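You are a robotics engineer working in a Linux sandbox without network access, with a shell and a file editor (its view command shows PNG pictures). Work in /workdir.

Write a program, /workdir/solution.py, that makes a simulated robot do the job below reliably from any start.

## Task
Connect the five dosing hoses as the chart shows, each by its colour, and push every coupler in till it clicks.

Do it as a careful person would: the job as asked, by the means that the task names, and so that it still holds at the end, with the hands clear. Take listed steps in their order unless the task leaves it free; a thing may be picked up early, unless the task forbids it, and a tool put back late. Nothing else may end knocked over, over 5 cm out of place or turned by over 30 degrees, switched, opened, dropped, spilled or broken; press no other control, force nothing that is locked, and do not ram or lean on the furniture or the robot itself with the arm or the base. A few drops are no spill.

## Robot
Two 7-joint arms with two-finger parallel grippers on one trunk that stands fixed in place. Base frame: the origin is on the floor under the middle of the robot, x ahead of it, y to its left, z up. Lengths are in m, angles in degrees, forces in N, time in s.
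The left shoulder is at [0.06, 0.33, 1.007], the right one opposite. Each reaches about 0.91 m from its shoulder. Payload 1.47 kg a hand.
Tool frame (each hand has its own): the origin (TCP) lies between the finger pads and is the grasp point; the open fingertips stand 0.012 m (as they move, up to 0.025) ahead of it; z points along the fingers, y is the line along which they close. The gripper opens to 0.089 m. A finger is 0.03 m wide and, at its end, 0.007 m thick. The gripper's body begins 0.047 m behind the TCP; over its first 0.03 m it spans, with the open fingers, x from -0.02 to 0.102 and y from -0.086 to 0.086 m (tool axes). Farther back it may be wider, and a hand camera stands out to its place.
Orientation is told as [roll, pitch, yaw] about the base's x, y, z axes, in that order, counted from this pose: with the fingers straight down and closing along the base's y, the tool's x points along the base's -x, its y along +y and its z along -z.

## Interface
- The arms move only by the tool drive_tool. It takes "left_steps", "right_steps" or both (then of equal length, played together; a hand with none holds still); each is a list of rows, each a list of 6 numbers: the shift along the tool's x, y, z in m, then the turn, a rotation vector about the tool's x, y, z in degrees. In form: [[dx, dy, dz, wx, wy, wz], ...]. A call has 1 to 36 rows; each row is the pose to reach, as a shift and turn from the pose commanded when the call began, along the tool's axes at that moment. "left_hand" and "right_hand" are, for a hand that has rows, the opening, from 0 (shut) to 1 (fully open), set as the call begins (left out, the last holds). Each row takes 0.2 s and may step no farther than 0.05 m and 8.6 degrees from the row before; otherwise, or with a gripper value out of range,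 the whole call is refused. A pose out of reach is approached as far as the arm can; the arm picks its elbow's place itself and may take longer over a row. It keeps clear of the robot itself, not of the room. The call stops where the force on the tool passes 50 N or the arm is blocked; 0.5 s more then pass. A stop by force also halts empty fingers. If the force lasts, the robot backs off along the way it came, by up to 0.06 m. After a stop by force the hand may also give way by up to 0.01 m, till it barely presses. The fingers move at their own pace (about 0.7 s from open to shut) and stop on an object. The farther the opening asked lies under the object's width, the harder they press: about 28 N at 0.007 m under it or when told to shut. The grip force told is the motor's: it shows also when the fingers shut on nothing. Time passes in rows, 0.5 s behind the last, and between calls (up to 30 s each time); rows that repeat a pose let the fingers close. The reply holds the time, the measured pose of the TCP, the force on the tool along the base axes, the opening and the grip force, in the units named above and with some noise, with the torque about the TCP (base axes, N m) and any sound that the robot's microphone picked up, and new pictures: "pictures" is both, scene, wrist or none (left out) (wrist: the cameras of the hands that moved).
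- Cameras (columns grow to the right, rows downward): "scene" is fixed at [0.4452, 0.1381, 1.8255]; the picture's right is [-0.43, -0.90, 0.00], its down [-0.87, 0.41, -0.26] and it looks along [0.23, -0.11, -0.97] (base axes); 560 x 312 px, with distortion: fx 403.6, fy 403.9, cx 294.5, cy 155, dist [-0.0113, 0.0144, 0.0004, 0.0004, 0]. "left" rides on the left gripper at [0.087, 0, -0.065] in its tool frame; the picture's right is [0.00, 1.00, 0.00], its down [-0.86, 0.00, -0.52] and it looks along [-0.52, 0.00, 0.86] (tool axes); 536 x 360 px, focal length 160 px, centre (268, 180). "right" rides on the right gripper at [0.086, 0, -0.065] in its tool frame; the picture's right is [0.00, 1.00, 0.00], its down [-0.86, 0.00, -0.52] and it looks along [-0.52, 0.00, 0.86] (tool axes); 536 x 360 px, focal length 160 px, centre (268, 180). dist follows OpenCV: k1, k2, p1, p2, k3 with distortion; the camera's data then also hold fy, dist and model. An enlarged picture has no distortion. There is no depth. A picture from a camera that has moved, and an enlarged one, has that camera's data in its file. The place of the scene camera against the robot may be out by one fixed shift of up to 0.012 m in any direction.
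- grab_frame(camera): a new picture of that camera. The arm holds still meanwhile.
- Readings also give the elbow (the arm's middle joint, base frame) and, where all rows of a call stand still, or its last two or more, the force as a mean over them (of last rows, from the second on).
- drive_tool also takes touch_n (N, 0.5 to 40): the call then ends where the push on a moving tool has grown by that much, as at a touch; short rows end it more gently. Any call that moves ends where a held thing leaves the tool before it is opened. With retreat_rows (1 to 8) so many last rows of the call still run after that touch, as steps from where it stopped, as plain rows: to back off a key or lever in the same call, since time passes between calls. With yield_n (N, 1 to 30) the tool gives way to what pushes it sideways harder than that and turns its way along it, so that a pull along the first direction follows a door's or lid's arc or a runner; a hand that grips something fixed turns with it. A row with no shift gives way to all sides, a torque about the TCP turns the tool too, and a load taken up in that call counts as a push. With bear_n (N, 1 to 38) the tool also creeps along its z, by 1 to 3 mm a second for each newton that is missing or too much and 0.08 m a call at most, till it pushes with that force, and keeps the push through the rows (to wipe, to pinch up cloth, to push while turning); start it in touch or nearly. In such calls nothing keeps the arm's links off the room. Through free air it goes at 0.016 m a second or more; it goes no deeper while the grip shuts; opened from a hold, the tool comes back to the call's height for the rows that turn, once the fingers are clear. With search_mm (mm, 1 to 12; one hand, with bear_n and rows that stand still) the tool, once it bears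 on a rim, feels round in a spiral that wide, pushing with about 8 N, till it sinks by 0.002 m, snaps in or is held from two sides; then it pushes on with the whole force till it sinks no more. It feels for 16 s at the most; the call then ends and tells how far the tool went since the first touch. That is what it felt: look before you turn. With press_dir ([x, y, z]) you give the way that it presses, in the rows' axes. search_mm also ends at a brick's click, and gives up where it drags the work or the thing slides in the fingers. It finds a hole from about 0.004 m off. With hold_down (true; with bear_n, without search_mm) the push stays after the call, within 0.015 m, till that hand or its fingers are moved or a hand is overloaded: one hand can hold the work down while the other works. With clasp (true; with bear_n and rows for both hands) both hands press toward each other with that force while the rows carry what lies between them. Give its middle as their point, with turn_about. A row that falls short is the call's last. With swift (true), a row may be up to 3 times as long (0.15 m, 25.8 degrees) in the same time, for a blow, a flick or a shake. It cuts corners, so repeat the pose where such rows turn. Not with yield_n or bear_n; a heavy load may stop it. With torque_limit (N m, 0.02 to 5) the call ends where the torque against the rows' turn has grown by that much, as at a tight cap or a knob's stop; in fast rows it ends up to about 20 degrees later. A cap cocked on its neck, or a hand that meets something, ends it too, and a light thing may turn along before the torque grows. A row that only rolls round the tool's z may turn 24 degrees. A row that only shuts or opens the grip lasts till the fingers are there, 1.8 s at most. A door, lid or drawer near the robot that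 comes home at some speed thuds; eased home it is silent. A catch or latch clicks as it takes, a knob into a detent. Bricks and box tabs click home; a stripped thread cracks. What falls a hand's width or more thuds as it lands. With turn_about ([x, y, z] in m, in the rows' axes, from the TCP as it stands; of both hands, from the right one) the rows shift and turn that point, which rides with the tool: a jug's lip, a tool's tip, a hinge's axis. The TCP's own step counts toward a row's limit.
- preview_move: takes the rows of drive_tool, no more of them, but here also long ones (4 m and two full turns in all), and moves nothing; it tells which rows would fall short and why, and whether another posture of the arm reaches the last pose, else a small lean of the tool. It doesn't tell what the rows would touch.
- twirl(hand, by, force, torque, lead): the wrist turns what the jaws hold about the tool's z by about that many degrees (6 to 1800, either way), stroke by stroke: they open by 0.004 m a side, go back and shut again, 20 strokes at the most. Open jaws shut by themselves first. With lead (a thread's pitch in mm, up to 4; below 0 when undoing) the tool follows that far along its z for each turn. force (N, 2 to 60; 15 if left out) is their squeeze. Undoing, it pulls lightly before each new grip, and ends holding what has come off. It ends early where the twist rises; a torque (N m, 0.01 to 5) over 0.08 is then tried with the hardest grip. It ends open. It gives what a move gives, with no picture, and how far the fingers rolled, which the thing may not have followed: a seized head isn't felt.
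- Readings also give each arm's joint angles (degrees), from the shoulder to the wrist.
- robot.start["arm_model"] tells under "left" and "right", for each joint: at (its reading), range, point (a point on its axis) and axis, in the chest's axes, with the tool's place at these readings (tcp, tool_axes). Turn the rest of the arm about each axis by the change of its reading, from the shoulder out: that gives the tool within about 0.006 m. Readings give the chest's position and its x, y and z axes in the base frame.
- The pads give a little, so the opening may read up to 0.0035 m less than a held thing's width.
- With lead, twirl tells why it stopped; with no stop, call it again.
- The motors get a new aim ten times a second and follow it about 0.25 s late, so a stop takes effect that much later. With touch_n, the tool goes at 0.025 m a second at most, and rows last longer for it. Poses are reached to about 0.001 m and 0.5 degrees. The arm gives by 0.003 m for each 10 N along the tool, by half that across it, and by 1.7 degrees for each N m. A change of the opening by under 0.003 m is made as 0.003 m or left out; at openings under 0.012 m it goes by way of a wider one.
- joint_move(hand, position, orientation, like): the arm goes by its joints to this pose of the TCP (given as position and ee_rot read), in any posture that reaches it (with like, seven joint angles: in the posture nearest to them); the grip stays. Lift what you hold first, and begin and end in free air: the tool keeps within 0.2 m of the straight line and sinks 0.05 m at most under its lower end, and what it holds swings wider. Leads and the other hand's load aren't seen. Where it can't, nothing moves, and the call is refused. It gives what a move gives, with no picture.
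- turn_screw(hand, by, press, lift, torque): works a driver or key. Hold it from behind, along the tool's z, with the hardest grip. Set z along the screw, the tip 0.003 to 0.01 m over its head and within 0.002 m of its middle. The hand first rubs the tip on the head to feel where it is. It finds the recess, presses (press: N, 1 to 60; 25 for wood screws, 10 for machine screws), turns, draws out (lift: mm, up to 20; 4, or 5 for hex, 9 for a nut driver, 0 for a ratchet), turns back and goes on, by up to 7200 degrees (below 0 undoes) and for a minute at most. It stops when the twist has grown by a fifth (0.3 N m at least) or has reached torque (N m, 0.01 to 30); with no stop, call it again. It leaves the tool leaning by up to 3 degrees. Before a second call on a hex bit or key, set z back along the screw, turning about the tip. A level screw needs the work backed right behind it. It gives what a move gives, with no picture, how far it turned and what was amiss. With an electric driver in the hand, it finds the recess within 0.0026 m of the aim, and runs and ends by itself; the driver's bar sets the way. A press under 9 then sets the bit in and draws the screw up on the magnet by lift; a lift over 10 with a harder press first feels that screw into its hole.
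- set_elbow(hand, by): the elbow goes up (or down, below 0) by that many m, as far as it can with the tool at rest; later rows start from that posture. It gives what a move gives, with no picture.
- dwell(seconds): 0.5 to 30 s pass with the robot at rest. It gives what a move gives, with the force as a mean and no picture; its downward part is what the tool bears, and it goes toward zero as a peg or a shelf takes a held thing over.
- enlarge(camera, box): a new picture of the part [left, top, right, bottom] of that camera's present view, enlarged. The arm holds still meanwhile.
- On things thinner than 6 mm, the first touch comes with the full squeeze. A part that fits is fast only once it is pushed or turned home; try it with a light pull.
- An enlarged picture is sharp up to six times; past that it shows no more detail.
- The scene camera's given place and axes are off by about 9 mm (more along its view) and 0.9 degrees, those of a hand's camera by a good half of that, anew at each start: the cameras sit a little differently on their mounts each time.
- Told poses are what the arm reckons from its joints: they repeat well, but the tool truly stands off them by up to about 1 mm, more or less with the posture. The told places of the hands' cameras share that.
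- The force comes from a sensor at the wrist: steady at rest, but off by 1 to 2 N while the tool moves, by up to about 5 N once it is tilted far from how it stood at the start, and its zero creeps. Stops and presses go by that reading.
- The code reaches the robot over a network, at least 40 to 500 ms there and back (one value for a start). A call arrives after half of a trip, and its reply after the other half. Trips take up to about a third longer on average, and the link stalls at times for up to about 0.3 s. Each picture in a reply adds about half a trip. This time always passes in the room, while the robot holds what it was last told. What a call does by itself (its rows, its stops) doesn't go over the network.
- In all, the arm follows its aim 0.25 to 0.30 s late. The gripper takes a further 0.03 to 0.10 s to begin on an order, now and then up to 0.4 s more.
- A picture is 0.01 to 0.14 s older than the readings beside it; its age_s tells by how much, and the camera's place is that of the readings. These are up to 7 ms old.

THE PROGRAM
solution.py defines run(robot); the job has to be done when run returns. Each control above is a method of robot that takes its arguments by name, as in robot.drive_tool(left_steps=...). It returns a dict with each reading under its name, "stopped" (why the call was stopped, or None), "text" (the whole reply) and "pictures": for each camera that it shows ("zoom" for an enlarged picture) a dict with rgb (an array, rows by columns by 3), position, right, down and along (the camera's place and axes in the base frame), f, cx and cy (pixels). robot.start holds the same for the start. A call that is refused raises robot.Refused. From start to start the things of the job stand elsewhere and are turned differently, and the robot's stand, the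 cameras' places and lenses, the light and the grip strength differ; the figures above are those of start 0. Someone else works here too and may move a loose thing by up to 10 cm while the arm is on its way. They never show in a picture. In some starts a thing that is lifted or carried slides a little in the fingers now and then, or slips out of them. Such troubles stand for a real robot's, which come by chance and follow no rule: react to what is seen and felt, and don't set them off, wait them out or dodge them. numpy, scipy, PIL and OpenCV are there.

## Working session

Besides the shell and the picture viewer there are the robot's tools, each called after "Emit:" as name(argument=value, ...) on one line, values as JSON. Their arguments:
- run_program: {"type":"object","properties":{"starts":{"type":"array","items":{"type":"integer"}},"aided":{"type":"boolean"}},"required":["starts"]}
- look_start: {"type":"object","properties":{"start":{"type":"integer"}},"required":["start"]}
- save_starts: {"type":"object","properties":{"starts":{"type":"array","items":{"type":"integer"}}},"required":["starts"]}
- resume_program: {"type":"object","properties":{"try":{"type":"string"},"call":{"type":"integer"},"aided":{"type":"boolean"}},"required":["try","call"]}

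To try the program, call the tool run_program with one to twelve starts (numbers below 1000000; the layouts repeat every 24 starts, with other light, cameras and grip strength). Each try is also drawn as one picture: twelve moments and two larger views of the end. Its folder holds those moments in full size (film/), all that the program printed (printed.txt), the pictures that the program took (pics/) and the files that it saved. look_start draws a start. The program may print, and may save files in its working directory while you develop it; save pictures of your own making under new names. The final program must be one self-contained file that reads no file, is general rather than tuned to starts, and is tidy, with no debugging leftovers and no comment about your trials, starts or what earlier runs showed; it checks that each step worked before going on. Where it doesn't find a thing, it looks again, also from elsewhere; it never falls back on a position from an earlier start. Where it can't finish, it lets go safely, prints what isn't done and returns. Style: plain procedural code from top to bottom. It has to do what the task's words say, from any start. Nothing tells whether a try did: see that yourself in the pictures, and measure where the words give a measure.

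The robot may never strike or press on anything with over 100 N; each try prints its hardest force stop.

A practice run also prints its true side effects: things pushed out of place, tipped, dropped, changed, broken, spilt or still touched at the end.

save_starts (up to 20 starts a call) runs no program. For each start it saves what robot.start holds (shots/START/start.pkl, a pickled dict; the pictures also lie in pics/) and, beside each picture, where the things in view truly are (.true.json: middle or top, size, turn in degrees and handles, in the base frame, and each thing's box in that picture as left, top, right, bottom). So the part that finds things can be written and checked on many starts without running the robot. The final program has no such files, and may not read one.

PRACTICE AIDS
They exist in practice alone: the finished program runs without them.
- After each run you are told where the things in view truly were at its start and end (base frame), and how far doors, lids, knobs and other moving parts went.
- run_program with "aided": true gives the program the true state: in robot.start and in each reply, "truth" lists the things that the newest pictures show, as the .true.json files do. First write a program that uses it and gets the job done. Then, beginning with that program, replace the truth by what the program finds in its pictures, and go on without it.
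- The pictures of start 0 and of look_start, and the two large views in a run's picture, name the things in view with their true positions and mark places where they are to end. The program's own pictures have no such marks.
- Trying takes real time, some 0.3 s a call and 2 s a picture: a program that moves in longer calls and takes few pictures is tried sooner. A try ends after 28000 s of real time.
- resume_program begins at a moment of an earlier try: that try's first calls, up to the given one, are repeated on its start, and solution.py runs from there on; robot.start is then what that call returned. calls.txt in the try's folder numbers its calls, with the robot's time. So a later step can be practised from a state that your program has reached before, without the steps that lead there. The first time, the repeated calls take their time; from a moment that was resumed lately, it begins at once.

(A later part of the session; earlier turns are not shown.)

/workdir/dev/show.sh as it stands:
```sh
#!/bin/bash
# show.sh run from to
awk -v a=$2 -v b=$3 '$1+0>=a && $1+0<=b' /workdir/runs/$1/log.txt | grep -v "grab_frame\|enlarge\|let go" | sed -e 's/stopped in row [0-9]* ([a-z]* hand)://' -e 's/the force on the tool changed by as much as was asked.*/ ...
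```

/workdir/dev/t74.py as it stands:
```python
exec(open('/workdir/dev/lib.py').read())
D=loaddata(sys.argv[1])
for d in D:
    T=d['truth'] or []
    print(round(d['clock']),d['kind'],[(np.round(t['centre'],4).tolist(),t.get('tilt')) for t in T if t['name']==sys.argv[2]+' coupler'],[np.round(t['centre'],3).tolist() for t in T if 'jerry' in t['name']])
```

Emit:
run_program(starts=[26,35,24,25,27,28,29,30,31,32,33,34], aided=true)

```text
start 26: the program ran to its end; ended at 703 s after 422 calls; force stops 0; side effects: none; picture: runs/038_start26/film.png
truly, at the start (base frame, m): blue dosing hose middle [0.602, -0.014, 0.744]; blue coupler middle [0.602, 0.249, 0.748], turned -30.0 degrees; blue coupler middle [0.601, -0.277, 0.748], turned -27.0 degrees; green dosing hose middle [0.641, -0.313, 0.744]; green coupler middle [0.646, -0.165, 0.748], turned -30.0 degrees; green coupler middle [0.634, -0.46, 0.748], turned -15.0 degrees; red dosing hose middle [0.57, -0.26, 0.744]; red coupler middle [0.572, -0.047, 0.748], turned 3.0 degrees; red coupler middle [0.567, -0.473, 0.748], turned -1.0 degrees; yellow dosing hose middle [0.626, 0.156, 0.744]; yellow coupler middle [0.621, 0.389, 0.748], turned 14.0 degrees; yellow coupler middle [0.632, -0.077, 0.748], turned 31.0 degrees; purple dosing hose middle [0.568, 0.204, 0.744]; purple coupler middle [0.577, 0.376, 0.748], turned -19.0 degrees; purple coupler middle [0.56, 0.031, 0.748], turned -19.0 degrees
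truly, at the end (base frame, m): blue dosing hose middle [0.719, 0.062, 0.965]; blue coupler middle [0.784, 0.211, 0.909], turned -5.0 degrees; green dosing hose middle [0.734, -0.415, 0.891]; green coupler middle [0.73, -0.378, 0.798], turned 27.0 degrees; green coupler middle [0.73, -0.465, 0.823], turned 171.0 degrees; red dosing hose middle [0.727, -0.142, 0.898]; red coupler middle [0.726, 0.003, 0.823], turned -20.0 degrees; red coupler middle [0.73, -0.272, 0.798], turned 107.0 degrees; yellow dosing hose middle [0.72, 0.182, 0.963]; yellow coupler middle [0.725, 0.339, 0.909], turned -6.0 degrees; yellow coupler middle [0.726, 0.076, 0.823], turned 74.0 degrees; purple dosing hose middle [0.729, -0.247, 0.895]; purple coupler middle [0.726, -0.156, 0.823], turned 41.0 degrees; purple coupler middle [0.73, -0.325, 0.798], turned 180.0 degrees
truly, parts that move: cutlery polisher stop button slides from 0 (shut) to 4 (open) mm: -0 at the start, -0 to -0 on the way, -0 at the end
yellow hose: the yellow coupler has slid in the fingers
All five hoses are connected.

start 35: the program ran to its end; ended at 922 s after 489 calls; force stops 0; side effects: none; picture: runs/038_start35/film.png
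truly, at the start (base frame, m): blue dosing hose middle [0.667, 0.033, 0.744]; blue coupler middle [0.691, 0.295, 0.748], turned 18.0 degrees; blue coupler middle [0.67, -0.229, 0.748], turned 39.0 degrees; green dosing hose middle [0.668, -0.293, 0.744]; green coupler middle [0.648, -0.146, 0.748], turned 14.0 degrees; green coupler middle [0.695, -0.439, 0.748], turned 27.0 degrees; red dosing hose middle [0.577, -0.231, 0.744]; red coupler middle [0.574, -0.018, 0.748], turned 4.0 degrees; red coupler middle [0.58, -0.444, 0.748], turned 1.0 degrees; yellow dosing hose middle [0.631, 0.231, 0.744]; yellow coupler middle [0.623, 0.463, 0.748], turned 15.0 degrees; yellow coupler middle [0.639, -0.002, 0.748], turned 32.0 degrees; purple dosing hose middle [0.566, 0.275, 0.744]; purple coupler middle [0.57, 0.448, 0.748], turned -18.0 degrees; purple coupler middle [0.563, 0.102, 0.748], turned -17.0 degrees; rinse aid jerrycan middle [0.801, 0.267, 0.823], turned -89.0 degrees
truly, at the end (base frame, m): blue dosing hose middle [0.747, 0.096, 0.979]; blue coupler middle [0.759, 0.266, 0.909], turned -7.0 degrees; blue coupler middle [0.726, -0.034, 0.823], turned 130.0 degrees; green dosing hose middle [0.733, -0.366, 0.891]; green coupler middle [0.73, -0.328, 0.798], turned 29.0 degrees; green coupler middle [0.73, -0.416, 0.823], turned -157.0 degrees; red dosing hose middle [0.73, -0.091, 0.898]; red coupler middle [0.726, 0.054, 0.823], turned -21.0 degrees; red coupler middle [0.73, -0.222, 0.798], turned 121.0 degrees; yellow dosing hose middle [0.743, 0.249, 0.964]; yellow coupler middle [0.753, 0.404, 0.909], turned 3.0 degrees; yellow coupler middle [0.726, 0.126, 0.823], turned 136.0 degrees; purple dosing hose middle [0.728, -0.186, 0.896]; purple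 coupler middle [0.726, -0.106, 0.823], turned 119.0 degrees; purple coupler middle [0.73, -0.276, 0.799], turned -179.0 degrees; cutlery polisher stop button middle [0.564, 0.62, 0.77], slid to -0.0 (shut 0.0, open 0.004)
truly, parts that move: cutlery polisher stop button slides from 0 (shut) to 4 (open) mm: -0 at the start, -0 to -0 on the way, -0 at the end
purple hose: the right hand met something: stopped in row 4 (right han
All five hoses are connected.

start 24: the program ran to its end; ended at 717 s after 469 calls; force stops 0; side effects: none; picture: runs/038_start24/film.png
truly, at the start (base frame, m): blue dosing hose middle [0.605, 0.061, 0.744]; blue coupler middle [0.601, 0.324, 0.748], turned -29.0 degrees; blue coupler middle [0.609, -0.202, 0.748], turned -26.0 degrees; green dosing hose middle [0.652, -0.264, 0.744]; green coupler middle [0.662, -0.116, 0.748], turned -31.0 degrees; green coupler middle [0.641, -0.411, 0.748], turned -16.0 degrees; red dosing hose middle [0.587, -0.198, 0.744]; red coupler middle [0.578, 0.015, 0.748], turned 6.0 degrees; red coupler middle [0.596, -0.411, 0.748], turned 2.0 degrees; yellow dosing hose middle [0.644, 0.201, 0.744]; yellow coupler middle [0.627, 0.433, 0.748], turned 17.0 degrees; yellow coupler middle [0.662, -0.032, 0.748], turned 34.0 degrees; purple dosing hose middle [0.571, 0.265, 0.744]; purple coupler middle [0.578, 0.438, 0.748], turned -19.0 degrees; purple coupler middle [0.565, 0.092, 0.748], turned -18.0 degrees
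truly, at the end (base frame, m): blue dosing hose middle [0.736, 0.091, 0.981]; blue coupler middle [0.727, 0.257, 0.909], turned -5.0 degrees; blue coupler middle [0.726, -0.034, 0.823], turned 115.0 degrees; green dosing hose middle [0.736, -0.366, 0.891]; green coupler middle [0.73, -0.328, 0.798], turned 31.0 degrees; green coupler middle [0.73, -0.416, 0.823], turned 176.0 degrees; red dosing hose middle [0.731, -0.091, 0.898]; red coupler middle [0.726, 0.054, 0.823], turned -15.0 degrees; red coupler middle [0.73, -0.222, 0.798], turned 116.0 degrees; yellow dosing hose middle [0.74, 0.254, 0.965]; yellow coupler middle [0.757, 0.403, 0.909], turned -87.0 degrees; yellow coupler middle [0.726, 0.126, 0.823], turned -128.0 degrees; purple dosing hose middle [0.73, -0.196, 0.896]; purple coupler middle [0.726, -0.106, 0.823], turned 45.0 degrees; purple coupler middle [0.73, -0.275, 0.798], turned 177.0 degrees; cutlery polisher stop button middle [0.564, 0.62, 0.77], slid to -0.0 (shut 0.0, open 0.004)
truly, parts that move: cutlery polisher stop button slides from 0 (shut) to 4 (open) mm: -0 at the start, -0 to -0 on the way, -0 at the end
yellow hose: the yellow coupler has slid in the fingers
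purple hose: no clear way for the right arm
All five hoses are connected.

start 25: the program ran to its end; ended at 619 s after 402 calls; force stops 0; side effects: none; picture: runs/038_start25/film.png
truly, at the start (base frame, m): blue dosing hose middle [0.614, -0.013, 0.744]; blue coupler middle [0.615, 0.25, 0.748], turned -30.0 degrees; blue coupler middle [0.612, -0.276, 0.748], turned -27.0 degrees; green dosing hose middle [0.649, -0.271, 0.744]; green coupler middle [0.661, -0.124, 0.748], turned -32.0 degrees; green coupler middle [0.635, -0.419, 0.748], turned -17.0 degrees; red dosing hose middle [0.555, -0.197, 0.744]; red coupler middle [0.555, 0.016, 0.748], turned 3.0 degrees; red coupler middle [0.556, -0.41, 0.748], turned 0.0 degrees; yellow dosing hose middle [0.642, 0.183, 0.744]; yellow coupler middle [0.645, 0.416, 0.748], turned 12.0 degrees; yellow coupler middle [0.64, -0.05, 0.748], turned 29.0 degrees; purple dosing hose middle [0.578, 0.27, 0.744]; purple coupler middle [0.578, 0.443, 0.748], turned -23.0 degrees; purple coupler middle [0.578, 0.097, 0.748], turned -24.0 degrees; rinse aid jerrycan middle [0.743, 0.254, 0.823], turned -79.0 degrees
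truly, at the end (base frame, m): blue dosing hose middle [0.721, 0.084, 0.984]; blue coupler middle [0.702, 0.246, 0.909], turned -31.0 degrees; blue coupler middle [0.727, -0.034, 0.823], turned 170.0 degrees; green dosing hose middle [0.731, -0.367, 0.891]; green coupler middle [0.73, -0.328, 0.798], turned 29.0 degrees; green coupler middle [0.73, -0.415, 0.823], turned -115.0 degrees; red dosing hose middle [0.731, -0.092, 0.9]; red coupler middle [0.726, 0.053, 0.823], turned -48.0 degrees; red coupler middle [0.73, -0.222, 0.798], turned 150.0 degrees; yellow dosing hose middle [0.735, 0.242, 0.968]; yellow coupler middle [0.732, 0.391, 0.909], turned -21.0 degrees; yellow coupler middle [0.726, 0.126, 0.823], turned -166.0 degrees; purple dosing hose middle [0.736, -0.196, 0.895]; purple coupler middle [0.727, -0.106, 0.823], turned 47.0 degrees; purple coupler middle [0.73, -0.275, 0.798], turned -179.0 degrees; cutlery polisher stop button middle [0.564, 0.62, 0.77], slid to -0.0 (shut 0.0, open 0.004)
truly, parts that move: cutlery polisher stop button slides from 0 (shut) to 4 (open) mm: -0 at the start, -0 to -0 on the way, -0 at the end
All five hoses are connected.

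start 27: the program ran to its end; ended at 911 s after 536 calls; force stops 0; side effects: none; picture: runs/038_start27/film.png
truly, at the start (base frame, m): blue dosing hose middle [0.646, 0.041, 0.744]; blue coupler middle [0.61, 0.301, 0.748], turned 11.0 degrees; blue coupler middle [0.68, -0.219, 0.748], turned 161.0 degrees; green dosing hose middle [0.664, -0.189, 0.744]; green coupler middle [0.653, -0.042, 0.748], turned 52.0 degrees; green coupler middle [0.675, -0.337, 0.748], turned 31.0 degrees; red dosing hose middle [0.572, -0.107, 0.744]; red coupler middle [0.584, 0.106, 0.748], turned 1.0 degrees; red coupler middle [0.562, -0.32, 0.748], turned -2.0 degrees; yellow dosing hose middle [0.635, 0.274, 0.744]; yellow coupler middle [0.615, 0.505, 0.748], turned 24.0 degrees; yellow coupler middle [0.671, 0.043, 0.748], turned 59.0 degrees; purple dosing hose middle [0.565, 0.362, 0.744]; purple coupler middle [0.563, 0.535, 0.748], turned -16.0 degrees; purple coupler middle [0.568, 0.189, 0.748], turned -15.0 degrees
truly, at the end (base frame, m): blue dosing hose middle [0.745, 0.192, 0.98]; blue coupler middle [0.75, 0.363, 0.909], turned -28.0 degrees; blue coupler middle [0.727, 0.066, 0.823], turned 135.0 degrees; green dosing hose middle [0.734, -0.265, 0.891]; green coupler middle [0.73, -0.228, 0.798], turned 34.0 degrees; green coupler middle [0.73, -0.315, 0.823], turned -155.0 degrees; red dosing hose middle [0.733, 0.009, 0.899]; red coupler middle [0.726, 0.154, 0.823], turned -12.0 degrees; red coupler middle [0.73, -0.122, 0.798], turned 102.0 degrees; yellow dosing hose middle [0.731, 0.346, 0.965]; yellow coupler middle [0.723, 0.498, 0.909], turned 10.0 degrees; yellow coupler middle [0.727, 0.226, 0.823], turned 145.0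 degrees; purple dosing hose middle [0.729, -0.095, 0.896]; purple coupler middle [0.726, -0.006, 0.823], turned 61.0 degrees; purple coupler middle [0.73, -0.175, 0.8], turned 157.0 degrees; cutlery polisher stop button middle [0.564, 0.72, 0.77], slid to -0.0 (shut 0.0, open 0.004)
truly, parts that move: cutlery polisher stop button slides from 0 (shut) to 4 (open) mm: -0 at the start, -0 to -0 on the way, -0 at the end
blue hose: the fingers missed it
blue hose: the fingers missed it
blue hose: the fingers have no room at the blue coupler
All five hoses are connected.

start 28: the program ran to its end; ended at 683 s after 446 calls; force stops 0; side effects: none; picture: runs/038_start28/film.png
truly, at the start (base frame, m): blue dosing hose middle [0.607, -0.004, 0.744]; blue coupler middle [0.595, 0.259, 0.748], turned -27.0 degrees; blue coupler middle [0.618, -0.266, 0.748], turned -25.0 degrees; green dosing hose middle [0.665, -0.31, 0.744]; green coupler middle [0.655, -0.162, 0.748], turned -23.0 degrees; green coupler middle [0.675, -0.457, 0.748], turned -8.0 degrees; red dosing hose middle [0.585, -0.258, 0.744]; red coupler middle [0.586, -0.045, 0.748], turned 3.0 degrees; red coupler middle [0.584, -0.471, 0.748], turned -1.0 degrees; yellow dosing hose middle [0.644, 0.157, 0.744]; yellow coupler middle [0.653, 0.39, 0.748], turned 11.0 degrees; yellow coupler middle [0.634, -0.076, 0.748], turned 27.0 degrees; purple dosing hose middle [0.574, 0.226, 0.744]; purple coupler middle [0.572, 0.399, 0.748], turned -16.0 degrees; purple coupler middle [0.576, 0.053, 0.748], turned -15.0 degrees
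truly, at the end (base frame, m): blue dosing hose middle [0.733, 0.045, 0.979]; blue coupler middle [0.716, 0.214, 0.909], turned -6.0 degrees; blue coupler middle [0.726, -0.084, 0.823], turned 153.0 degrees; green dosing hose middle [0.734, -0.416, 0.891]; green coupler middle [0.73, -0.378, 0.798], turned 24.0 degrees; red dosing hose middle [0.733, -0.141, 0.899]; red coupler middle [0.726, 0.004, 0.823], turned -17.0 degrees; red coupler middle [0.73, -0.272, 0.798], turned 116.0 degrees; yellow dosing hose middle [0.747, 0.205, 0.963]; yellow coupler middle [0.748, 0.353, 0.909], turned 90.0 degrees; yellow coupler middle [0.726, 0.076, 0.823], turned -176.0 degrees; purple dosing hose middle [0.732, -0.246, 0.896]; purple coupler middle [0.726, -0.156, 0.823], turned 40.0 degrees; purple coupler middle [0.73, -0.325, 0.798], turned -179.0 degrees
truly, parts that move: cutlery polisher stop button slides from 0 (shut) to 4 (open) mm: -0 at the start, -0 to -0 on the way, -0 at the end; cutlery polisher start button slides from 0 (shut) to 4 (open) mm: -0 at the start, -0 to -0 on the way, -0 at the end
blue hose: the fingers missed it
All five hoses are connected.

start 29: the program ran to its end; ended at 558 s after 383 calls; force stops 0; side effects: none; picture: runs/038_start29/film.png
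truly, at the start (base frame, m): blue dosing hose middle [0.614, -0.103, 0.744]; blue coupler middle [0.607, 0.16, 0.748], turned -28.0 degrees; blue coupler middle [0.62, -0.366, 0.748], turned -26.0 degrees; green dosing hose middle [0.643, -0.315, 0.744]; green coupler middle [0.647, -0.167, 0.748], turned -29.0 degrees; green coupler middle [0.638, -0.463, 0.748], turned -14.0 degrees; red dosing hose middle [0.578, -0.247, 0.744]; red coupler middle [0.566, -0.034, 0.748], turned 7.0 degrees; red coupler middle [0.59, -0.459, 0.748], turned 3.0 degrees; yellow dosing hose middle [0.625, 0.173, 0.744]; yellow coupler middle [0.617, 0.406, 0.748], turned 15.0 degrees; yellow coupler middle [0.634, -0.06, 0.748], turned 31.0 degrees; purple dosing hose middle [0.567, 0.225, 0.744]; purple coupler middle [0.573, 0.398, 0.748], turned -19.0 degrees; purple coupler middle [0.561, 0.052, 0.748], turned -18.0 degrees
truly, at the end (base frame, m): blue dosing hose middle [0.736, 0.045, 0.979]; blue coupler middle [0.733, 0.215, 0.909], turned -7.0 degrees; blue coupler middle [0.726, -0.084, 0.823], turned 153.0 degrees; green dosing hose middle [0.734, -0.416, 0.891]; green coupler middle [0.73, -0.378, 0.798], turned 28.0 degrees; green coupler middle [0.73, -0.465, 0.823], turned 172.0 degrees; red dosing hose middle [0.733, -0.141, 0.899]; red coupler middle [0.726, 0.004, 0.823], turned -21.0 degrees; red coupler middle [0.73, -0.272, 0.798], turned 155.0 degrees; yellow dosing hose middle [0.741, 0.19, 0.967]; yellow coupler middle [0.742, 0.339, 0.909], turned -1.0 degrees; yellow coupler middle [0.726, 0.076, 0.823], turned 153.0 degrees; purple dosing hose middle [0.732, -0.246, 0.896]; purple coupler middle [0.726, -0.156, 0.823], turned 40.0 degrees; purple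 coupler middle [0.73, -0.325, 0.798], turned -179.0 degrees; cutlery polisher stop button middle [0.564, 0.57, 0.77], slid to -0.0 (shut 0.0, open 0.004)
truly, parts that move: cutlery polisher stop button slides from 0 (shut) to 4 (open) mm: -0 at the start, -0 to -0 on the way, -0 at the end
All five hoses are connected.

start 30: the program ran to its end; ended at 868 s after 502 calls; force stops 0; side effects: none; picture: runs/038_start30/film.png
truly, at the start (base frame, m): blue dosing hose middle [0.6, 0.049, 0.744]; blue coupler middle [0.598, 0.312, 0.748], turned -29.0 degrees; blue coupler middle [0.6, -0.214, 0.748], turned -27.0 degrees; green dosing hose middle [0.662, -0.295, 0.744]; green coupler middle [0.664, -0.147, 0.748], turned -28.0 degrees; green coupler middle [0.658, -0.443, 0.748], turned -13.0 degrees; red dosing hose middle [0.572, -0.2, 0.744]; red coupler middle [0.561, 0.012, 0.748], turned 6.0 degrees; red coupler middle [0.584, -0.413, 0.748], turned 3.0 degrees; yellow dosing hose middle [0.646, 0.23, 0.744]; yellow coupler middle [0.635, 0.463, 0.748], turned 16.0 degrees; yellow coupler middle [0.658, -0.003, 0.748], turned 32.0 degrees; purple dosing hose middle [0.571, 0.276, 0.744]; purple coupler middle [0.584, 0.448, 0.748], turned -21.0 degrees; purple coupler middle [0.559, 0.103, 0.748], turned -20.0 degrees; rinse aid jerrycan middle [0.743, 0.246, 0.823], turned -84.0 degrees
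truly, at the end (base frame, m): blue dosing hose middle [0.726, 0.082, 0.983]; blue coupler middle [0.702, 0.242, 0.909], turned -12.0 degrees; blue coupler middle [0.726, -0.034, 0.823], turned 147.0 degrees; green dosing hose middle [0.734, -0.366, 0.891]; green coupler middle [0.73, -0.328, 0.798], turned 29.0 degrees; green coupler middle [0.73, -0.415, 0.823], turned -158.0 degrees; red dosing hose middle [0.732, -0.09, 0.899]; red coupler middle [0.726, 0.054, 0.823], turned -15.0 degrees; red coupler middle [0.73, -0.222, 0.798], turned 117.0 degrees; yellow dosing hose middle [0.727, 0.239, 0.965]; yellow coupler middle [0.72, 0.397, 0.909], turned -20.0 degrees; yellow coupler middle [0.726, 0.126, 0.823], turned 149.0 degrees; purple dosing hose middle [0.731, -0.196, 0.895]; purple coupler middle [0.726, -0.106, 0.823], turned 46.0 degrees; purple coupler middle [0.73, -0.275, 0.798], turned 180.0 degrees; cutlery polisher stop button middle [0.564, 0.62, 0.77], slid to -0.0 (shut 0.0, open 0.004)
truly, parts that move: cutlery polisher stop button slides from 0 (shut) to 4 (open) mm: -0 at the start, -0 to -0 on the way, -0 at the end
yellow hose: the coupler has fallen out of the socket
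yellow hose: the fingers have no room at the yellow coupler
yellow hose: the fingers missed it
All five hoses are connected.

start 31: the program ran to its end; ended at 627 s after 452 calls; force stops 0; side effects: none; picture: runs/038_start31/film.png
truly, at the start (base frame, m): blue dosing hose middle [0.615, 0.029, 0.744]; blue coupler middle [0.604, 0.292, 0.748], turned -27.0 degrees; blue coupler middle [0.624, -0.233, 0.748], turned -25.0 degrees; green dosing hose middle [0.664, -0.241, 0.744]; green coupler middle [0.656, -0.093, 0.748], turned -24.0 degrees; green coupler middle [0.671, -0.389, 0.748], turned -9.0 degrees; red dosing hose middle [0.571, -0.148, 0.744]; red coupler middle [0.566, 0.065, 0.748], turned 5.0 degrees; red coupler middle [0.575, -0.361, 0.748], turned 1.0 degrees; yellow dosing hose middle [0.643, 0.217, 0.744]; yellow coupler middle [0.628, 0.449, 0.748], turned 17.0 degrees; yellow coupler middle [0.658, -0.016, 0.748], turned 33.0 degrees; purple dosing hose middle [0.562, 0.334, 0.744]; purple coupler middle [0.56, 0.507, 0.748], turned -16.0 degrees; purple coupler middle [0.564, 0.161, 0.748], turned -15.0 degrees
truly, at the end (base frame, m): blue dosing hose middle [0.72, 0.148, 0.977]; blue coupler middle [0.692, 0.321, 0.909], turned -20.0 degrees; blue coupler middle [0.726, 0.016, 0.823], turned 132.0 degrees; green dosing hose middle [0.735, -0.315, 0.891]; green coupler middle [0.73, -0.278, 0.798], turned 35.0 degrees; green coupler middle [0.73, -0.365, 0.823], turned -179.0 degrees; red dosing hose middle [0.732, -0.041, 0.899]; red coupler middle [0.726, 0.104, 0.823], turned -15.0 degrees; red coupler middle [0.73, -0.172, 0.798], turned 114.0 degrees; yellow dosing hose middle [0.749, 0.296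, 0.965]; yellow coupler middle [0.768, 0.45, 0.909], turned -14.0 degrees; yellow coupler middle [0.726, 0.176, 0.823], turned 144.0 degrees; purple dosing hose middle [0.732, -0.146, 0.896]; purple coupler middle [0.726, -0.056, 0.823], turned 47.0 degrees; purple coupler middle [0.73, -0.225, 0.798], turned -161.0 degrees; cutlery polisher stop button middle [0.564, 0.67, 0.77], slid to -0.0 (shut 0.0, open 0.004)
truly, parts that move: cutlery polisher stop button slides from 0 (shut) to 4 (open) mm: -0 at the start, -0 to -0 on the way, -0 at the end
green hose: the green coupler no longer lies where it was
All five hoses are connected.

start 32: the program ran to its end; ended at 659 s after 455 calls; force stops 0; side effects: none; picture: runs/038_start32/film.png
truly, at the start (base frame, m): blue dosing hose middle [0.61, -0.13, 0.744]; blue coupler middle [0.599, 0.133, 0.748], turned -27.0 degrees; blue coupler middle [0.62, -0.392, 0.748], turned -25.0 degrees; green dosing hose middle [0.631, -0.389, 0.744]; green coupler middle [0.639, -0.241, 0.748], turned -31.0 degrees; green coupler middle [0.621, -0.537, 0.748], turned -16.0 degrees; red dosing hose middle [0.574, -0.307, 0.744]; red coupler middle [0.566, -0.094, 0.748], turned 5.0 degrees; red coupler middle [0.582, -0.519, 0.748], turned 2.0 degrees; yellow dosing hose middle [0.641, 0.098, 0.744]; yellow coupler middle [0.635, 0.331, 0.748], turned 15.0 degrees; yellow coupler middle [0.649, -0.135, 0.748], turned 29.0 degrees; purple dosing hose middle [0.582, 0.159, 0.744]; purple coupler middle [0.589, 0.332, 0.748], turned -19.0 degrees; purple coupler middle [0.577, -0.013, 0.748], turned -18.0 degrees; rinse aid jerrycan middle [0.754, 0.156, 0.823], turned -101.0 degrees
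truly, at the end (base frame, m): blue dosing hose middle [0.723, -0.006, 0.98]; blue coupler middle [0.713, 0.163, 0.909], turned -37.0 degrees; blue coupler middle [0.726, -0.134, 0.823], turned 160.0 degrees; green dosing hose middle [0.735, -0.466, 0.891]; green coupler middle [0.73, -0.428, 0.798], turned 29.0 degrees; green coupler middle [0.73, -0.516, 0.823], turned 171.0 degrees; red dosing hose middle [0.728, -0.19, 0.899]; red coupler middle [0.726, -0.046, 0.823], turned 14.0 degrees; red coupler middle [0.73, -0.322, 0.798], turned 90.0 degrees; yellow dosing hose middle [0.727, 0.144, 0.967]; yellow coupler middle [0.714, 0.294, 0.909], turned -1.0 degrees; yellow coupler middle [0.727, 0.026, 0.823], turned 172.0 degrees; purple dosing hose middle [0.734, -0.296, 0.895]; purple coupler middle [0.726, -0.206, 0.823], turned 44.0 degrees; purple coupler middle [0.73, -0.375, 0.798], turned 175.0 degrees; cutlery polisher stop button middle [0.564, 0.52, 0.77], slid to -0.0 (shut 0.0, open 0.004)
truly, parts that move: cutlery polisher stop button slides from 0 (shut) to 4 (open) mm: -0 at the start, -0 to -0 on the way, -0 at the end
blue hose: the fingers met something beside it
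All five hoses are connected.

start 33: the program ran to its end; ended at 692 s after 455 calls; force stops 0; side effects: none; picture: runs/038_start33/film.png
truly, at the start (base frame, m): blue dosing hose middle [0.618, 0.107, 0.744]; blue coupler middle [0.614, 0.371, 0.748], turned 1.0 degrees; blue coupler middle [0.62, -0.155, 0.748], turned -25.0 degrees; green dosing hose middle [0.662, -0.19, 0.744]; green coupler middle [0.659, -0.042, 0.748], turned -26.0 degrees; green coupler middle [0.663, -0.338, 0.748], turned -11.0 degrees; red dosing hose middle [0.599, -0.093, 0.744]; red coupler middle [0.574, 0.119, 0.748], turned 10.0 degrees; red coupler middle [0.624, -0.304, 0.748], turned 7.0 degrees; yellow dosing hose middle [0.629, 0.309, 0.744]; yellow coupler middle [0.629, 0.542, 0.748], turned 7.0 degrees; yellow coupler middle [0.631, 0.076, 0.748], turned 26.0 degrees; purple dosing hose middle [0.574, 0.392, 0.744]; purple coupler middle [0.583, 0.565, 0.748], turned -20.0 degrees; purple coupler middle [0.565, 0.219, 0.748], turned -19.0 degrees
truly, at the end (base frame, m): blue dosing hose middle [0.736, 0.196, 0.979]; blue coupler middle [0.733, 0.365, 0.909], turned -5.0 degrees; blue coupler middle [0.726, 0.066, 0.823], turned 120.0 degrees; green dosing hose middle [0.733, -0.265, 0.891]; green coupler middle [0.73, -0.228, 0.798], turned 29.0 degrees; green coupler middle [0.73, -0.315, 0.823], turned -151.0 degrees; red dosing hose middle [0.732, 0.009, 0.899]; red coupler middle [0.726, 0.154, 0.823], turned -12.0 degrees; red coupler middle [0.73, -0.122, 0.798], turned 135.0 degrees; yellow dosing hose middle [0.734, 0.35, 0.964]; yellow coupler middle [0.721, 0.505, 0.909], turned -11.0 degrees; yellow coupler middle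 [0.726, 0.226, 0.823], turned 168.0 degrees; purple dosing hose middle [0.73, -0.096, 0.895]; purple coupler middle [0.726, -0.006, 0.823], turned 51.0 degrees; purple coupler middle [0.73, -0.175, 0.798], turned 151.0 degrees; cutlery polisher stop button middle [0.564, 0.72, 0.77], slid to -0.0 (shut 0.0, open 0.004)
truly, parts that move: cutlery polisher stop button slides from 0 (shut) to 4 (open) mm: -0 at the start, -0 to -0 on the way, -0 at the end
red hose: the coupler did not come up with the fingers
All five hoses are connected.

start 34: the program ran to its end; ended at 608 s after 416 calls; force stops 0; side effects: none; picture: runs/038_start34/film.png
truly, at the start (base frame, m): blue dosing hose middle [0.604, 0.009, 0.744]; blue coupler middle [0.608, 0.273, 0.748], turned -81.0 degrees; blue coupler middle [0.599, -0.253, 0.748], turned -23.0 degrees; green dosing hose middle [0.647, -0.255, 0.744]; green coupler middle [0.657, -0.108, 0.748], turned -31.0 degrees; green coupler middle [0.636, -0.403, 0.748], turned -16.0 degrees; red dosing hose middle [0.578, -0.21, 0.744]; red coupler middle [0.578, 0.003, 0.748], turned -7.0 degrees; red coupler middle [0.578, -0.423, 0.748], turned -11.0 degrees; yellow dosing hose middle [0.659, 0.197, 0.744]; yellow coupler middle [0.676, 0.43, 0.748], turned 9.0 degrees; yellow coupler middle [0.642, -0.035, 0.748], turned 23.0 degrees; purple dosing hose middle [0.594, 0.247, 0.744]; purple coupler middle [0.61, 0.419, 0.748], turned -23.0 degrees; purple coupler middle [0.578, 0.075, 0.748], turned -22.0 degrees
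truly, at the end (base frame, m): blue dosing hose middle [0.739, 0.086, 0.983]; blue coupler middle [0.736, 0.249, 0.909], turned -5.0 degrees; blue coupler middle [0.727, -0.034, 0.823], turned 155.0 degrees; green dosing hose middle [0.735, -0.366, 0.891]; green coupler middle [0.73, -0.328, 0.798], turned 29.0 degrees; green coupler middle [0.73, -0.416, 0.823], turned 178.0 degrees; red dosing hose middle [0.73, -0.093, 0.899]; red coupler middle [0.726, 0.053, 0.823], turned -29.0 degrees; red coupler middle [0.73, -0.222, 0.798], turned 131.0 degrees; yellow dosing hose middle [0.754, 0.245, 0.964]; yellow coupler middle [0.745, 0.391, 0.909], turned 3.0 degrees; yellow coupler middle [0.726, 0.126, 0.823], turned -155.0 degrees; purple dosing hose middle [0.735, -0.196, 0.895]; purple coupler middle [0.726, -0.106, 0.823], turned 43.0 degrees; purple coupler middle [0.73, -0.275, 0.798], turned -179.0 degrees
truly, parts that move: cutlery polisher stop button slides from 0 (shut) to 4 (open) mm: -0 at the start, -0 to -0 on the way, -0 at the end
All five hoses are connected.
```

```bash
cd /workdir && for r in 27 35; do echo == $r; grep '!!!\|=== END\|=== DRAW\|seated' runs/038_start$r/log.txt | cut -c1-150 | tail -22; python3 dev/t74.py 038_start$r purple | cut -c1-150 | awk '{k=$3$4$5$6$7$8$9$10; if (k!=p) print; p=k}'; done
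```

```text
== 27
 293.3 === END blue [1, 8, 9] [[0.61, 0.301, 0.748], [0.673, -0.012, 0.753]]
 303.7 !!! blue hose: the fingers have no room at the blue coupler
 303.7 === END blue [1, 8, 9] [[0.61, 0.301, 0.748], [0.675, -0.014, 0.753]]
 303.7 === DRAW blue 4
 413.7 === END yellow [1, 4, 8, 9] [[0.615, 0.503, 0.75], [0.671, 0.047, 0.75]]
 469.3 === END yellow [0, 1, 4, 8, 9] [[0.616, 0.506, 0.748], [0.685, 0.17, 0.76]]
 508.9 === END yellow [0, 1, 4, 8, 9] [[0.616, 0.506, 0.748], [0.619, 0.195, 0.761]]
 566.9 === END red [0, 1, 2, 4, 8, 9] [[0.583, 0.103, 0.751], [0.561, -0.32, 0.748]]
 612.0 === END red [0, 1, 2, 3, 4, 8, 9] [[0.583, 0.106, 0.748], [0.627, -0.131, 0.76]]
 657.1 === END purple [0, 1, 2, 3, 4, 6, 8, 9] [[0.563, 0.536, 0.749], [0.569, 0.192, 0.752]]
 787.5 === END purple [0, 1, 2, 3, 4, 6, 7, 8, 9] [[0.675, 0.057, 0.76], [0.567, 0.191, 0.748]]
 858.7   seated green [ 0.731 -0.314  0.823] 0.2 1.66
 864.1   seated green [ 0.734 -0.226  0.798] -0.5 1.67
 868.6   seated purple [ 0.73  -0.175  0.798] 1.5 1.78
 873.2   seated red [ 0.731 -0.12   0.798] 0.2 1.76
 877.8   seated purple [ 0.729 -0.003  0.823] -0.1 1.66
 889.3   seated blue [0.726 0.066 0.823] 0.8 1.66
 893.8   seated red [0.727 0.154 0.823] -0.2 1.65
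 898.4   seated yellow [0.729 0.226 0.823] -0.4 1.66
 902.7   seated blue [0.753 0.364 0.909] 0.1 1.58
 908.0   seated yellow [0.724 0.499 0.909] -0.0 1.53
 911.0 !!! All five hoses are connected.
58 look [([0.563, 0.535, 0.748], 90), ([0.568, 0.189, 0.748], 90)] []
684 held [([0.563, 0.533, 0.748], 90), ([0.568, 0.189, 0.778], 90)] [[0.792, 0.363, 0.823]]
695 held [([0.669, 0.13, 0.76], 48), ([0.678, -0.114, 0.825], 11)] []
719 held [([0.673, 0.047, 0.76], 47), ([0.729, -0.176, 0.803], 3)] []
770 held [([0.674, 0.038, 0.762], 42), ([0.731, -0.176, 0.834], 1)] []
800 look [([0.67, 0.052, 0.761], 46), ([0.73, -0.174, 0.8], 2)] [[0.792, 0.363, 0.823]]
816 held [([0.671, 0.054, 0.791], 46), ([0.73, -0.174, 0.8], 2)] [[0.792, 0.363, 0.823]]
819 held [([0.676, -0.067, 0.849], 1), ([0.73, -0.175, 0.8], 0)] []
859 look [([0.726, -0.006, 0.823], 1), ([0.73, -0.175, 0.8], 0)] []
== 35
 274.0 === END blue [8, 9] [[0.655, 0.314, 0.748], [0.67, -0.228, 0.749]]
 333.1 === END blue [1, 8, 9] [[0.652, 0.314, 0.75], [0.691, -0.11, 0.76]]
 378.8 === END blue [1, 8, 9] [[0.652, 0.314, 0.75], [0.625, -0.103, 0.755]]
 433.7 === END yellow [1, 4, 8, 9] [[0.622, 0.465, 0.749], [0.639, 0.001, 0.75]]
 504.7 === END yellow [0, 1, 4, 8, 9] [[0.622, 0.463, 0.751], [0.662, 0.081, 0.76]]
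 554.4 === END red [0, 1, 2, 4, 8, 9] [[0.574, -0.021, 0.75], [0.579, -0.456, 0.744]]
 606.0 === END red [0, 1, 2, 3, 4, 8, 9] [[0.574, -0.018, 0.749], [0.64, -0.246, 0.76]]
 661.2 === END purple [0, 1, 2, 3, 4, 6, 8, 9] [[0.569, 0.45, 0.748], [0.562, 0.106, 0.751]]
 744.4 === END purple [0, 1, 2, 3, 4, 6, 7, 8, 9] [[0.678, -0.041, 0.76], [0.563, 0.102, 0.748]]
 795.9 !!! purple hose: the right hand met something: stopped in row 4 (right hand): the held thing left the tool; the commanded pose is now the measu
 795.9 === END purple [0, 1, 2, 3, 4, 6, 7, 8, 9] [[0.625, -0.045, 0.762], [0.563, 0.102, 0.748]]
 852.5   seated green [ 0.731 -0.415  0.823] -0.9 1.79
 859.7   seated green [ 0.733 -0.327  0.798] -0.5 1.79
 866.0   seated purple [ 0.73  -0.274  0.798] -0.2 1.88
 872.2   seated red [ 0.731 -0.222  0.798] -0.5 1.89
 879.0   seated purple [ 0.727 -0.105  0.823] -0.7 1.66
 885.1   seated blue [ 0.727 -0.034  0.823] -0.9 1.66
 899.3   seated red [0.727 0.053 0.823] 0.2 1.60
 905.4   seated yellow [0.726 0.125 0.823] 0.1 1.70
 911.0   seated blue [0.759 0.266 0.909] 0.1 1.60
 917.9   seated yellow [0.754 0.403 0.909] -1.6 1.35
 921.4 !!! All five hoses are connected.
63 look [([0.57, 0.448, 0.748], 90), ([0.563, 0.102, 0.748], 90)] []
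684 held [([0.57, 0.446, 0.748], 90), ([0.563, 0.102, 0.776], 90)] [[0.801, 0.267, 0.823]]
693 held [([0.669, 0.032, 0.761], 46), ([0.679, -0.214, 0.825], 12)] []
720 held [([0.674, -0.053, 0.761], 46), ([0.733, -0.281, 0.818], 1)] []
752 look [([0.672, -0.046, 0.761], 45), ([0.73, -0.274, 0.798], 2)] [[0.801, 0.267, 0.823]]
772 held [([0.673, -0.044, 0.791], 46), ([0.73, -0.274, 0.798], 2)] [[0.801, 0.267, 0.823]]
802 look [([0.618, -0.024, 0.756], 60), ([0.729, -0.274, 0.798], 3)] []
820 held [([0.619, -0.024, 0.786], 61), ([0.729, -0.275, 0.798], 2)] [[0.801, 0.267, 0.823]]
828 held [([0.676, -0.166, 0.85], 1), ([0.73, -0.276, 0.799], 1)] []
852 look [([0.726, -0.106, 0.823], 1), ([0.73, -0.276, 0.799], 1)] []
```

```bash
cd /workdir && dev/show.sh 038_start27 676 790 | cut -c1-200; echo; dev/show.sh 038_start27 855 912 | grep joint | cut -c1-120
```

```text
 677.2 #392 drive l {'touch_n': 3} [0.5682, 0.2021, 0.7672] [ 8 27 3 118 15 34 90] F [0.0, -0.4, -0.1] gap 0.0229 TOUCH
 680.0 #393 drive l {'left_hand': 0.0} [0.5679, 0.2021, 0.7672] [ 8 27 3 118 15 34 90] F [0.4, -0.3, -0.5] gap 0.0183 
 681.5 #394 drive l {'touch_n': 20} [0.5683, 0.2022, 0.7974] [ 9 23 3 118 14 38 91] F [0.2, -0.1, -1.6] gap 0.0183 
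 683.8 held [-0.0102 -0.0002 0.0225] lean 10.6 moved [-1.2 -0.2 1.3] short 0.0078 edges 24 match 0.72 err [ 0.5 -0.8 -0.9] tilt 90/90
 683.8 #396 joint l [0.5927, -0.1064, 0.8464] [ 54 39 -12 92 -31 33 132] dq 1 F [0.4, 0.4, -2.1] gap 0.0183 
 687.5 #397 joint l [0.6094, -0.1058, 0.8426] [ 44 37 -8 102 -20 8 99] dq 2 F [0.4, -0.2, -2.3] gap 0.0183 
 689.9 #398 joint l [0.6266, -0.1051, 0.8401] [ 41 41 -7 107 -10 -17 70] dq 7 F [1.0, 0.0, -3.1] gap 0.0183 
 691.5 #399 joint l [0.6433, -0.1047, 0.8372] [ 39 51 -1 105 7 -42 32] dq 0 F [1.1, -0.6, -4.0] gap 0.0183 
 693.2 #400 drive l [0.6587, -0.106, 0.835] [ 55 74 -15 84 33 -61 8] F [1.9, -0.5, -4.3] gap 0.0183 
 695.2 socket 7 [ 0.7297 -0.1747 0.7853] [0. 0. 0.]
 695.2 held [-0.0087 -0.0002 0.0199] lean 10.5 moved [ 1.5 0. -2.6] short 0.0058 edges 27 match 0.75 err [-1.2 0.2 0.9] tilt 13/11
 695.2 #403 drive l [0.7083, -0.1684, 0.833] [ 58 83 -23 57 52 -35 -16] F [1.3, -0.4, -3.8] gap 0.0183 
 698.1 #404 drive l {'touch_n': 2.5} [0.713, -0.1692, 0.8245] [ 58 85 -24 53 54 -33 -17] F [0.9, -0.6, -3.8] gap 0.0183 TOUCH
 700.7 nose [ 0.1 -0.3 0. ] tilt 0.4
 700.7 #405 drive l {'touch_n': 7} [0.7125, -0.1694, 0.824] [ 58 85 -24 53 54 -33 -17] F [1.9, -0.4, -3.8] gap 0.0183 TOUCH
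 702.4 push 7 False [-0.4 -0.5 -0.5] [-0.19, -0.44, -0.05]
 702.4 #406 drive l {'bear_n': 10, 'search_mm': 5} [0.711, -0.17, 0.8158] [ 58 90 -27 46 61 -34 -21] F [1.1, -0.8, -3.2] gap 0.0183 SANK ['the left tool went since the first touch: [-0.0018,
 705.5 hole [-0.5 -1. -8.1]
 705.5 #407 drive l {'touch_n': 25} [0.7122, -0.1706, 0.8136] [ 57 98 -33 33 75 -32 -30] F [2.0, 0.0, -3.5] gap 0.0183 TOUCH
 709.4 push 25 False [ 2. -2. -9.6] [-0.25, -0.57, -0.05]
 709.4 #408 drive l {'left_hand': 0.25} [0.7123, -0.1704, 0.8135] [ 57 98 -32 34 74 -32 -30] F [1.4, -0.4, -3.9] gap 0.022 
 710.8 #409 drive l [0.7119, -0.171, 0.8167] [ 57 97 -31 35 72 -33 -29] F [2.0, -0.1, -3.9] gap 0.022 
 711.9 #410 drive l {'left_hand': 0.0} [0.7121, -0.1705, 0.8168] [ 58 96 -31 36 72 -32 -29] F [2.0, 1.9, -3.1] gap 0.0183 
 713.6 #411 drive l {'touch_n': 32} [0.7118, -0.1707, 0.8158] [ 62 102 -54 35 89 -27 -22] F [4.9, 2.6, 16.3] gap 0.0183 
 717.1 push 32 False [ 2.5 -2.4 -6.9] [-0.23, -0.92, 0.08]
 717.1 #412 drive l {'touch_n': 20} [0.7122, -0.1704, 0.8161] [ 60 94 -36 45 65 -32 -15] F [7.7, -3.5, -3.9] gap 0.0183 
 718.9 held [-0.0117 -0.0007 0.0189] lean 9.5 moved [-3. -0.5 -1. ] short 0.0087 edges 30 match 0.79 err [-0.2 0.9 -0.8] tilt 3/3
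 718.9 #414 drive l [0.7105, -0.1682, 0.8189] [ 61 86 -31 56 55 -32 -9] F [15.5, -10.7, -22.4] gap 0.0183 
 721.2 #415 drive l {'touch_n': 2.5} [0.7104, -0.168, 0.8194] [ 61 86 -30 57 54 -32 -8] F [4.3, -2.0, -4.7] gap 0.0183 TOUCH
 722.4 nose [-4.6 2.1 -8. ] tilt 1.8
 722.4 #416 drive l {'touch_n': 7} [0.7104, -0.1682, 0.8194] [ 61 86 -31 56 54 -32 -8] F [2.2, 0.4, -2.8] gap 0.0183 TOUCH
 724.3 push 7 False [-4.5 1.9 -8. ] [-0.12, -0.39, 0.02]
 724.3 #417 drive l {'bear_n': 10, 'search_mm': 7} [0.7124, -0.1693, 0.8148] [ 60 99 -44 35 85 -28 -26] F [-5.8, 1.5, 6.7] gap 0.0161 ['the left tool went since the first touch: [0.0023, -0.
 741.6 hole [ 0.1 0.3 -11.5]
 741.6 #418 drive l {'touch_n': 25} [0.7123, -0.1692, 0.8126] [ 62 101 -50 36 88 -27 -21] F [6.9, -6.5, 6.9] gap 0.0161 
 743.8 push 25 False [ 0.5 -0.1 -13.4] [-0.42, -0.91, 0.07]
 743.8 #419 drive l {'left_hand': 0.25} [0.7125, -0.1692, 0.8099] [ 62 101 -50 36 87 -27 -21] F [1.8, -0.6, -3.4] gap 0.022 ['heard: snap']
 745.9 #420 drive l [0.7134, -0.1661, 0.8061] [ 63 99 -48 42 79 -27 -14] F [0.1, -3.2, -2.2] gap 0.0223 
 747.0 #421 drive l {'left_hand': 0.0} [0.7121, -0.1687, 0.8061] [ 63 99 -48 42 77 -27 -12] F [0.2, -5.8, -1.9] gap 0.0161 
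 748.3 #422 drive l {'touch_n': 32} [0.7134, -0.1697, 0.8018] [ 73 118 -92 59 71 -11 43] F [1.3, -1.6, -2.6] gap 0.0161 TOUCH
 754.3 push 32 False [ 2.9 -1.2 -23.5] [-0.21, -0.52, -0.04]
 754.3 #423 drive l {'left_hand': 0.25} [0.7133, -0.17, 0.8018] [ 72 118 -93 59 71 -10 44] F [1.8, -1.9, -1.2] gap 0.0217 
 755.6 #424 drive l [0.7144, -0.17, 0.8139] [ 73 114 -86 59 70 -13 38] F [1.5, -0.9, -4.0] gap 0.022 
 756.8 #425 drive l {'left_hand': 0.0} [0.7142, -0.1698, 0.8139] [ 73 113 -86 59 70 -14 38] F [1.6, -1.3, -3.6] gap 0.0161 
 758.1 #426 drive l {'touch_n': 32} [0.717, -0.1711, 0.8] [ 74 118 -113 64 -46 -8 170] F [-2.2, 1.9, -1.6] gap 0.0161 TOUCH
 767.0 push 32 False [ 8.7 -3.1 -24.1] [-0.14, -0.52, 0.07]
 767.0 #427 drive l {'touch_n': 20} [0.7175, -0.1714, 0.8358] [ 75 117 -114 70 -34 -13 159] F [1.6, -0.6, -3.9] gap 0.0161 ['heard: pop']
 769.7 held [-0.0035 -0.0007 0.0144] lean 0.3 moved [ 8.2 0.1 -4.5] short 0.0014 edges 29 match 0.70 err [ 0.3 0.6 -2. ] tilt 1/1
 769.7 #429 drive l [0.71, -0.1769, 0.8251] [ 75 96 -74 52 -33 31 122] F [1.6, -0.7, -3.0] gap 0.0161 
 772.4 #430 drive l {'touch_n': 2.5} [0.7169, -0.1765, 0.8131] [ 72 98 -74 47 -32 33 122] F [1.6, -0.5, -3.3] gap 0.0161 TOUCH
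 775.4 nose [ 1.7 0.1 -2.6] tilt 0.3
 775.4 #431 drive l {'touch_n': 7} [0.7166, -0.1766, 0.8128] [ 72 99 -74 47 -32 34 123] F [0.8, -0.2, -3.0] gap 0.0161 TOUCH
 777.1 push 7 False [ 1.4 -0.1 -2.9] [0.02, -0.46, 0.06]
 777.1 #432 drive l {'bear_n': 10, 'search_mm': 10} [0.7153, -0.1768, 0.805] [ 70 100 -75 43 -32 37 123] F [1.9, -0.8, -2.7] gap 0.0161 SANK ['the left tool went since the first touch: [-0.0
 780.0 hole [ 0.6 -0.2 -10.5]
 780.0 #433 drive l {'touch_n': 25} [0.715, -0.1769, 0.801] [ 69 101 -75 40 -32 39 122] F [1.7, -0.2, -2.0] gap 0.0161 TOUCH
 783.0 push 25 True [ 0.5 -0.1 -14.3] [0.04, -0.47, 0.14]
 783.0 #434 drive l {'touch_n': 4.0} [0.7152, -0.1766, 0.8012] [ 70 101 -75 42 -32 37 123] F [1.1, -0.1, -4.5] gap 0.0161 TOUCH
 784.6 holds -3.0 True
 784.6 #435 drive l {'left_hand': 0.34} [0.7152, -0.1766, 0.8012] [ 70 101 -75 42 -32 37 123] F [1.7, -0.4, -2.9] gap 0.0295 
 786.0 #436 drive l [0.6751, -0.1811, 0.8054] [ 82 98 -74 58 -33 33 127] F [1.1, -0.6, -2.9] gap 0.0295 
 787.5 === END purple [0, 1, 2, 3, 4, 6, 7, 8, 9] [[0.675, 0.057, 0.76], [0.567, 0.191, 0.748]]
 787.5 #437 joint l [0.6009, -0.0061, 0.8694] [ 89 52 -55 99 -26 40 95] dq 0 F [0.8, -0.1, -1.3] gap 0.0295 
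 789.4 #438 joint l [0.5279, 0.1696, 0.9324] [ 60 2 -37 124 -16 48 63] dq 0 F [0.0, 0.0, -0.6] gap 0.0295 

 856.6 #476 joint r [0.5615, -0.2528, 0.8705] [ 8 4 2 148 5 -7 -4] dq 4 F [1.0, 0.9, -2.4] gap 0.0295 
 858.7 #479 joint r [0.5442, -0.2867, 0.8156] [ 3 19 2 155 1 -39 -1] dq 2 F [1.0, 0.8, -3.0] gap 0.0295 
 862.0 #482 joint r [0.5637, -0.1646, 0.845] [ 16 12 3 143 7 -10 -6] dq 7 F [0.1, 1.1, -2.2] gap 0.0295 
 864.1 #485 joint r [0.5396, -0.2346, 0.8154] [ 11 19 0 154 0 -38 0] dq 0 F [0.4, 1.3, -2.3] gap 0.0295 
 866.5 #488 joint r [0.5598, -0.1136, 0.8459] [ 22 14 2 140 4 -9 -3] dq 3 F [0.5, 0.6, -2.4] gap 0.0295 
 868.6 #491 joint r [0.5404, -0.1804, 0.8151] [ 16 20 2 152 1 -37 -1] dq 1 F [1.0, 1.0, -2.7] gap 0.0295 
 871.1 #494 joint r [0.561, -0.0597, 0.8452] [ 29 17 0 135 6 -7 -5] dq 5 F [0.8, 0.4, -2.3] gap 0.0295 
 873.2 #497 joint r [0.5391, -0.0631, 0.8406] [ 30 19 -1 144 0 -28 0] dq 0 F [0.7, 0.6, -2.6] gap 0.0295 
 875.5 #500 joint r [0.5586, 0.0572, 0.8704] [ 38 23 -1 121 1 2 0] dq 0 F [0.6, 0.4, -2.2] gap 0.0295 
 877.8 #503 joint r [0.4691, -0.2315, 0.9649] [ 14 -24 0 149 0 32 0] dq 0 F [0.3, 0.8, -1.8] gap 0.0295 
 880.8 #504 joint r [0.3797, -0.5198, 1.0602] [-31 -33 0 136 0 62 0] dq 0 F [0.9, 0.5, -1.0] gap 0.0295 
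 882.8 #505 joint l [0.458, 0.2625, 0.9505] [ 10 -30 0 160 0 18 0] dq 0 F [0.1, -0.1, -1.7] gap 0.0295 
 885.4 #506 joint l [0.5362, 0.006, 0.8405] [ 34 22 0 138 0 -25 0] dq 0 F [0.1, 0.1, -2.5] gap 0.0295 
 887.3 #509 joint l [0.5562, 0.1281, 0.8704] [ 22 9 0 142 -3 -6 2] dq 2 F [0.1, 0.5, -2.5] gap 0.0295 
 889.3 #512 joint l [0.5368, 0.0943, 0.8408] [ 28 17 -1 147 -1 -30 1] dq 1 F [0.5, -0.3, -2.9] gap 0.0295 
 891.7 #515 joint l [0.5565, 0.2142, 0.8706] [ 13 5 -1 147 -8 -7 6] dq 7 F [0.1, -0.2, -1.9] gap 0.0295 
 893.8 #518 joint l [0.5397, 0.1663, 0.8404] [ 22 15 -4 152 -1 -32 1] dq 3 F [0.6, 0.3, -2.6] gap 0.0295 
 896.2 #521 joint l [0.559, 0.2864, 0.8703] [ 5 3 -1 149 -8 -7 7] dq 8 F [0.1, 0.0, -1.9] gap 0.0295 
 898.4 #524 joint l [0.563, 0.3069, 0.9265] [ 1 -4 1 153 -3 -14 2] dq 3 F [0.2, 1.7, -2.6] gap 0.0295 
 900.5 #527 joint l [0.583, 0.4255, 0.9561] [ -6 -4 -4 139 0 10 -1] dq 3 F [0.2, 0.7, -2.1] gap 0.0295 
 902.7 #530 joint l [0.5336, 0.4389, 0.9264] [-12 -7 -1 156 -1 -15 1] dq 1 F [0.5, 0.7, -1.9] gap 0.0295 
 905.1 #533 joint l [0.5538, 0.5589, 0.9759] [-20 -4 -5 135 -1 13 0] dq 5 F [0.2, 0.5, -1.3] gap 0.0295 
 908.0 #536 joint l [0.3798, 0.5194, 1.06] [-30 -33 -1 136 0 62 1] dq 0 F [0.0, 0.0, -0.9] gap 0.0295 
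```

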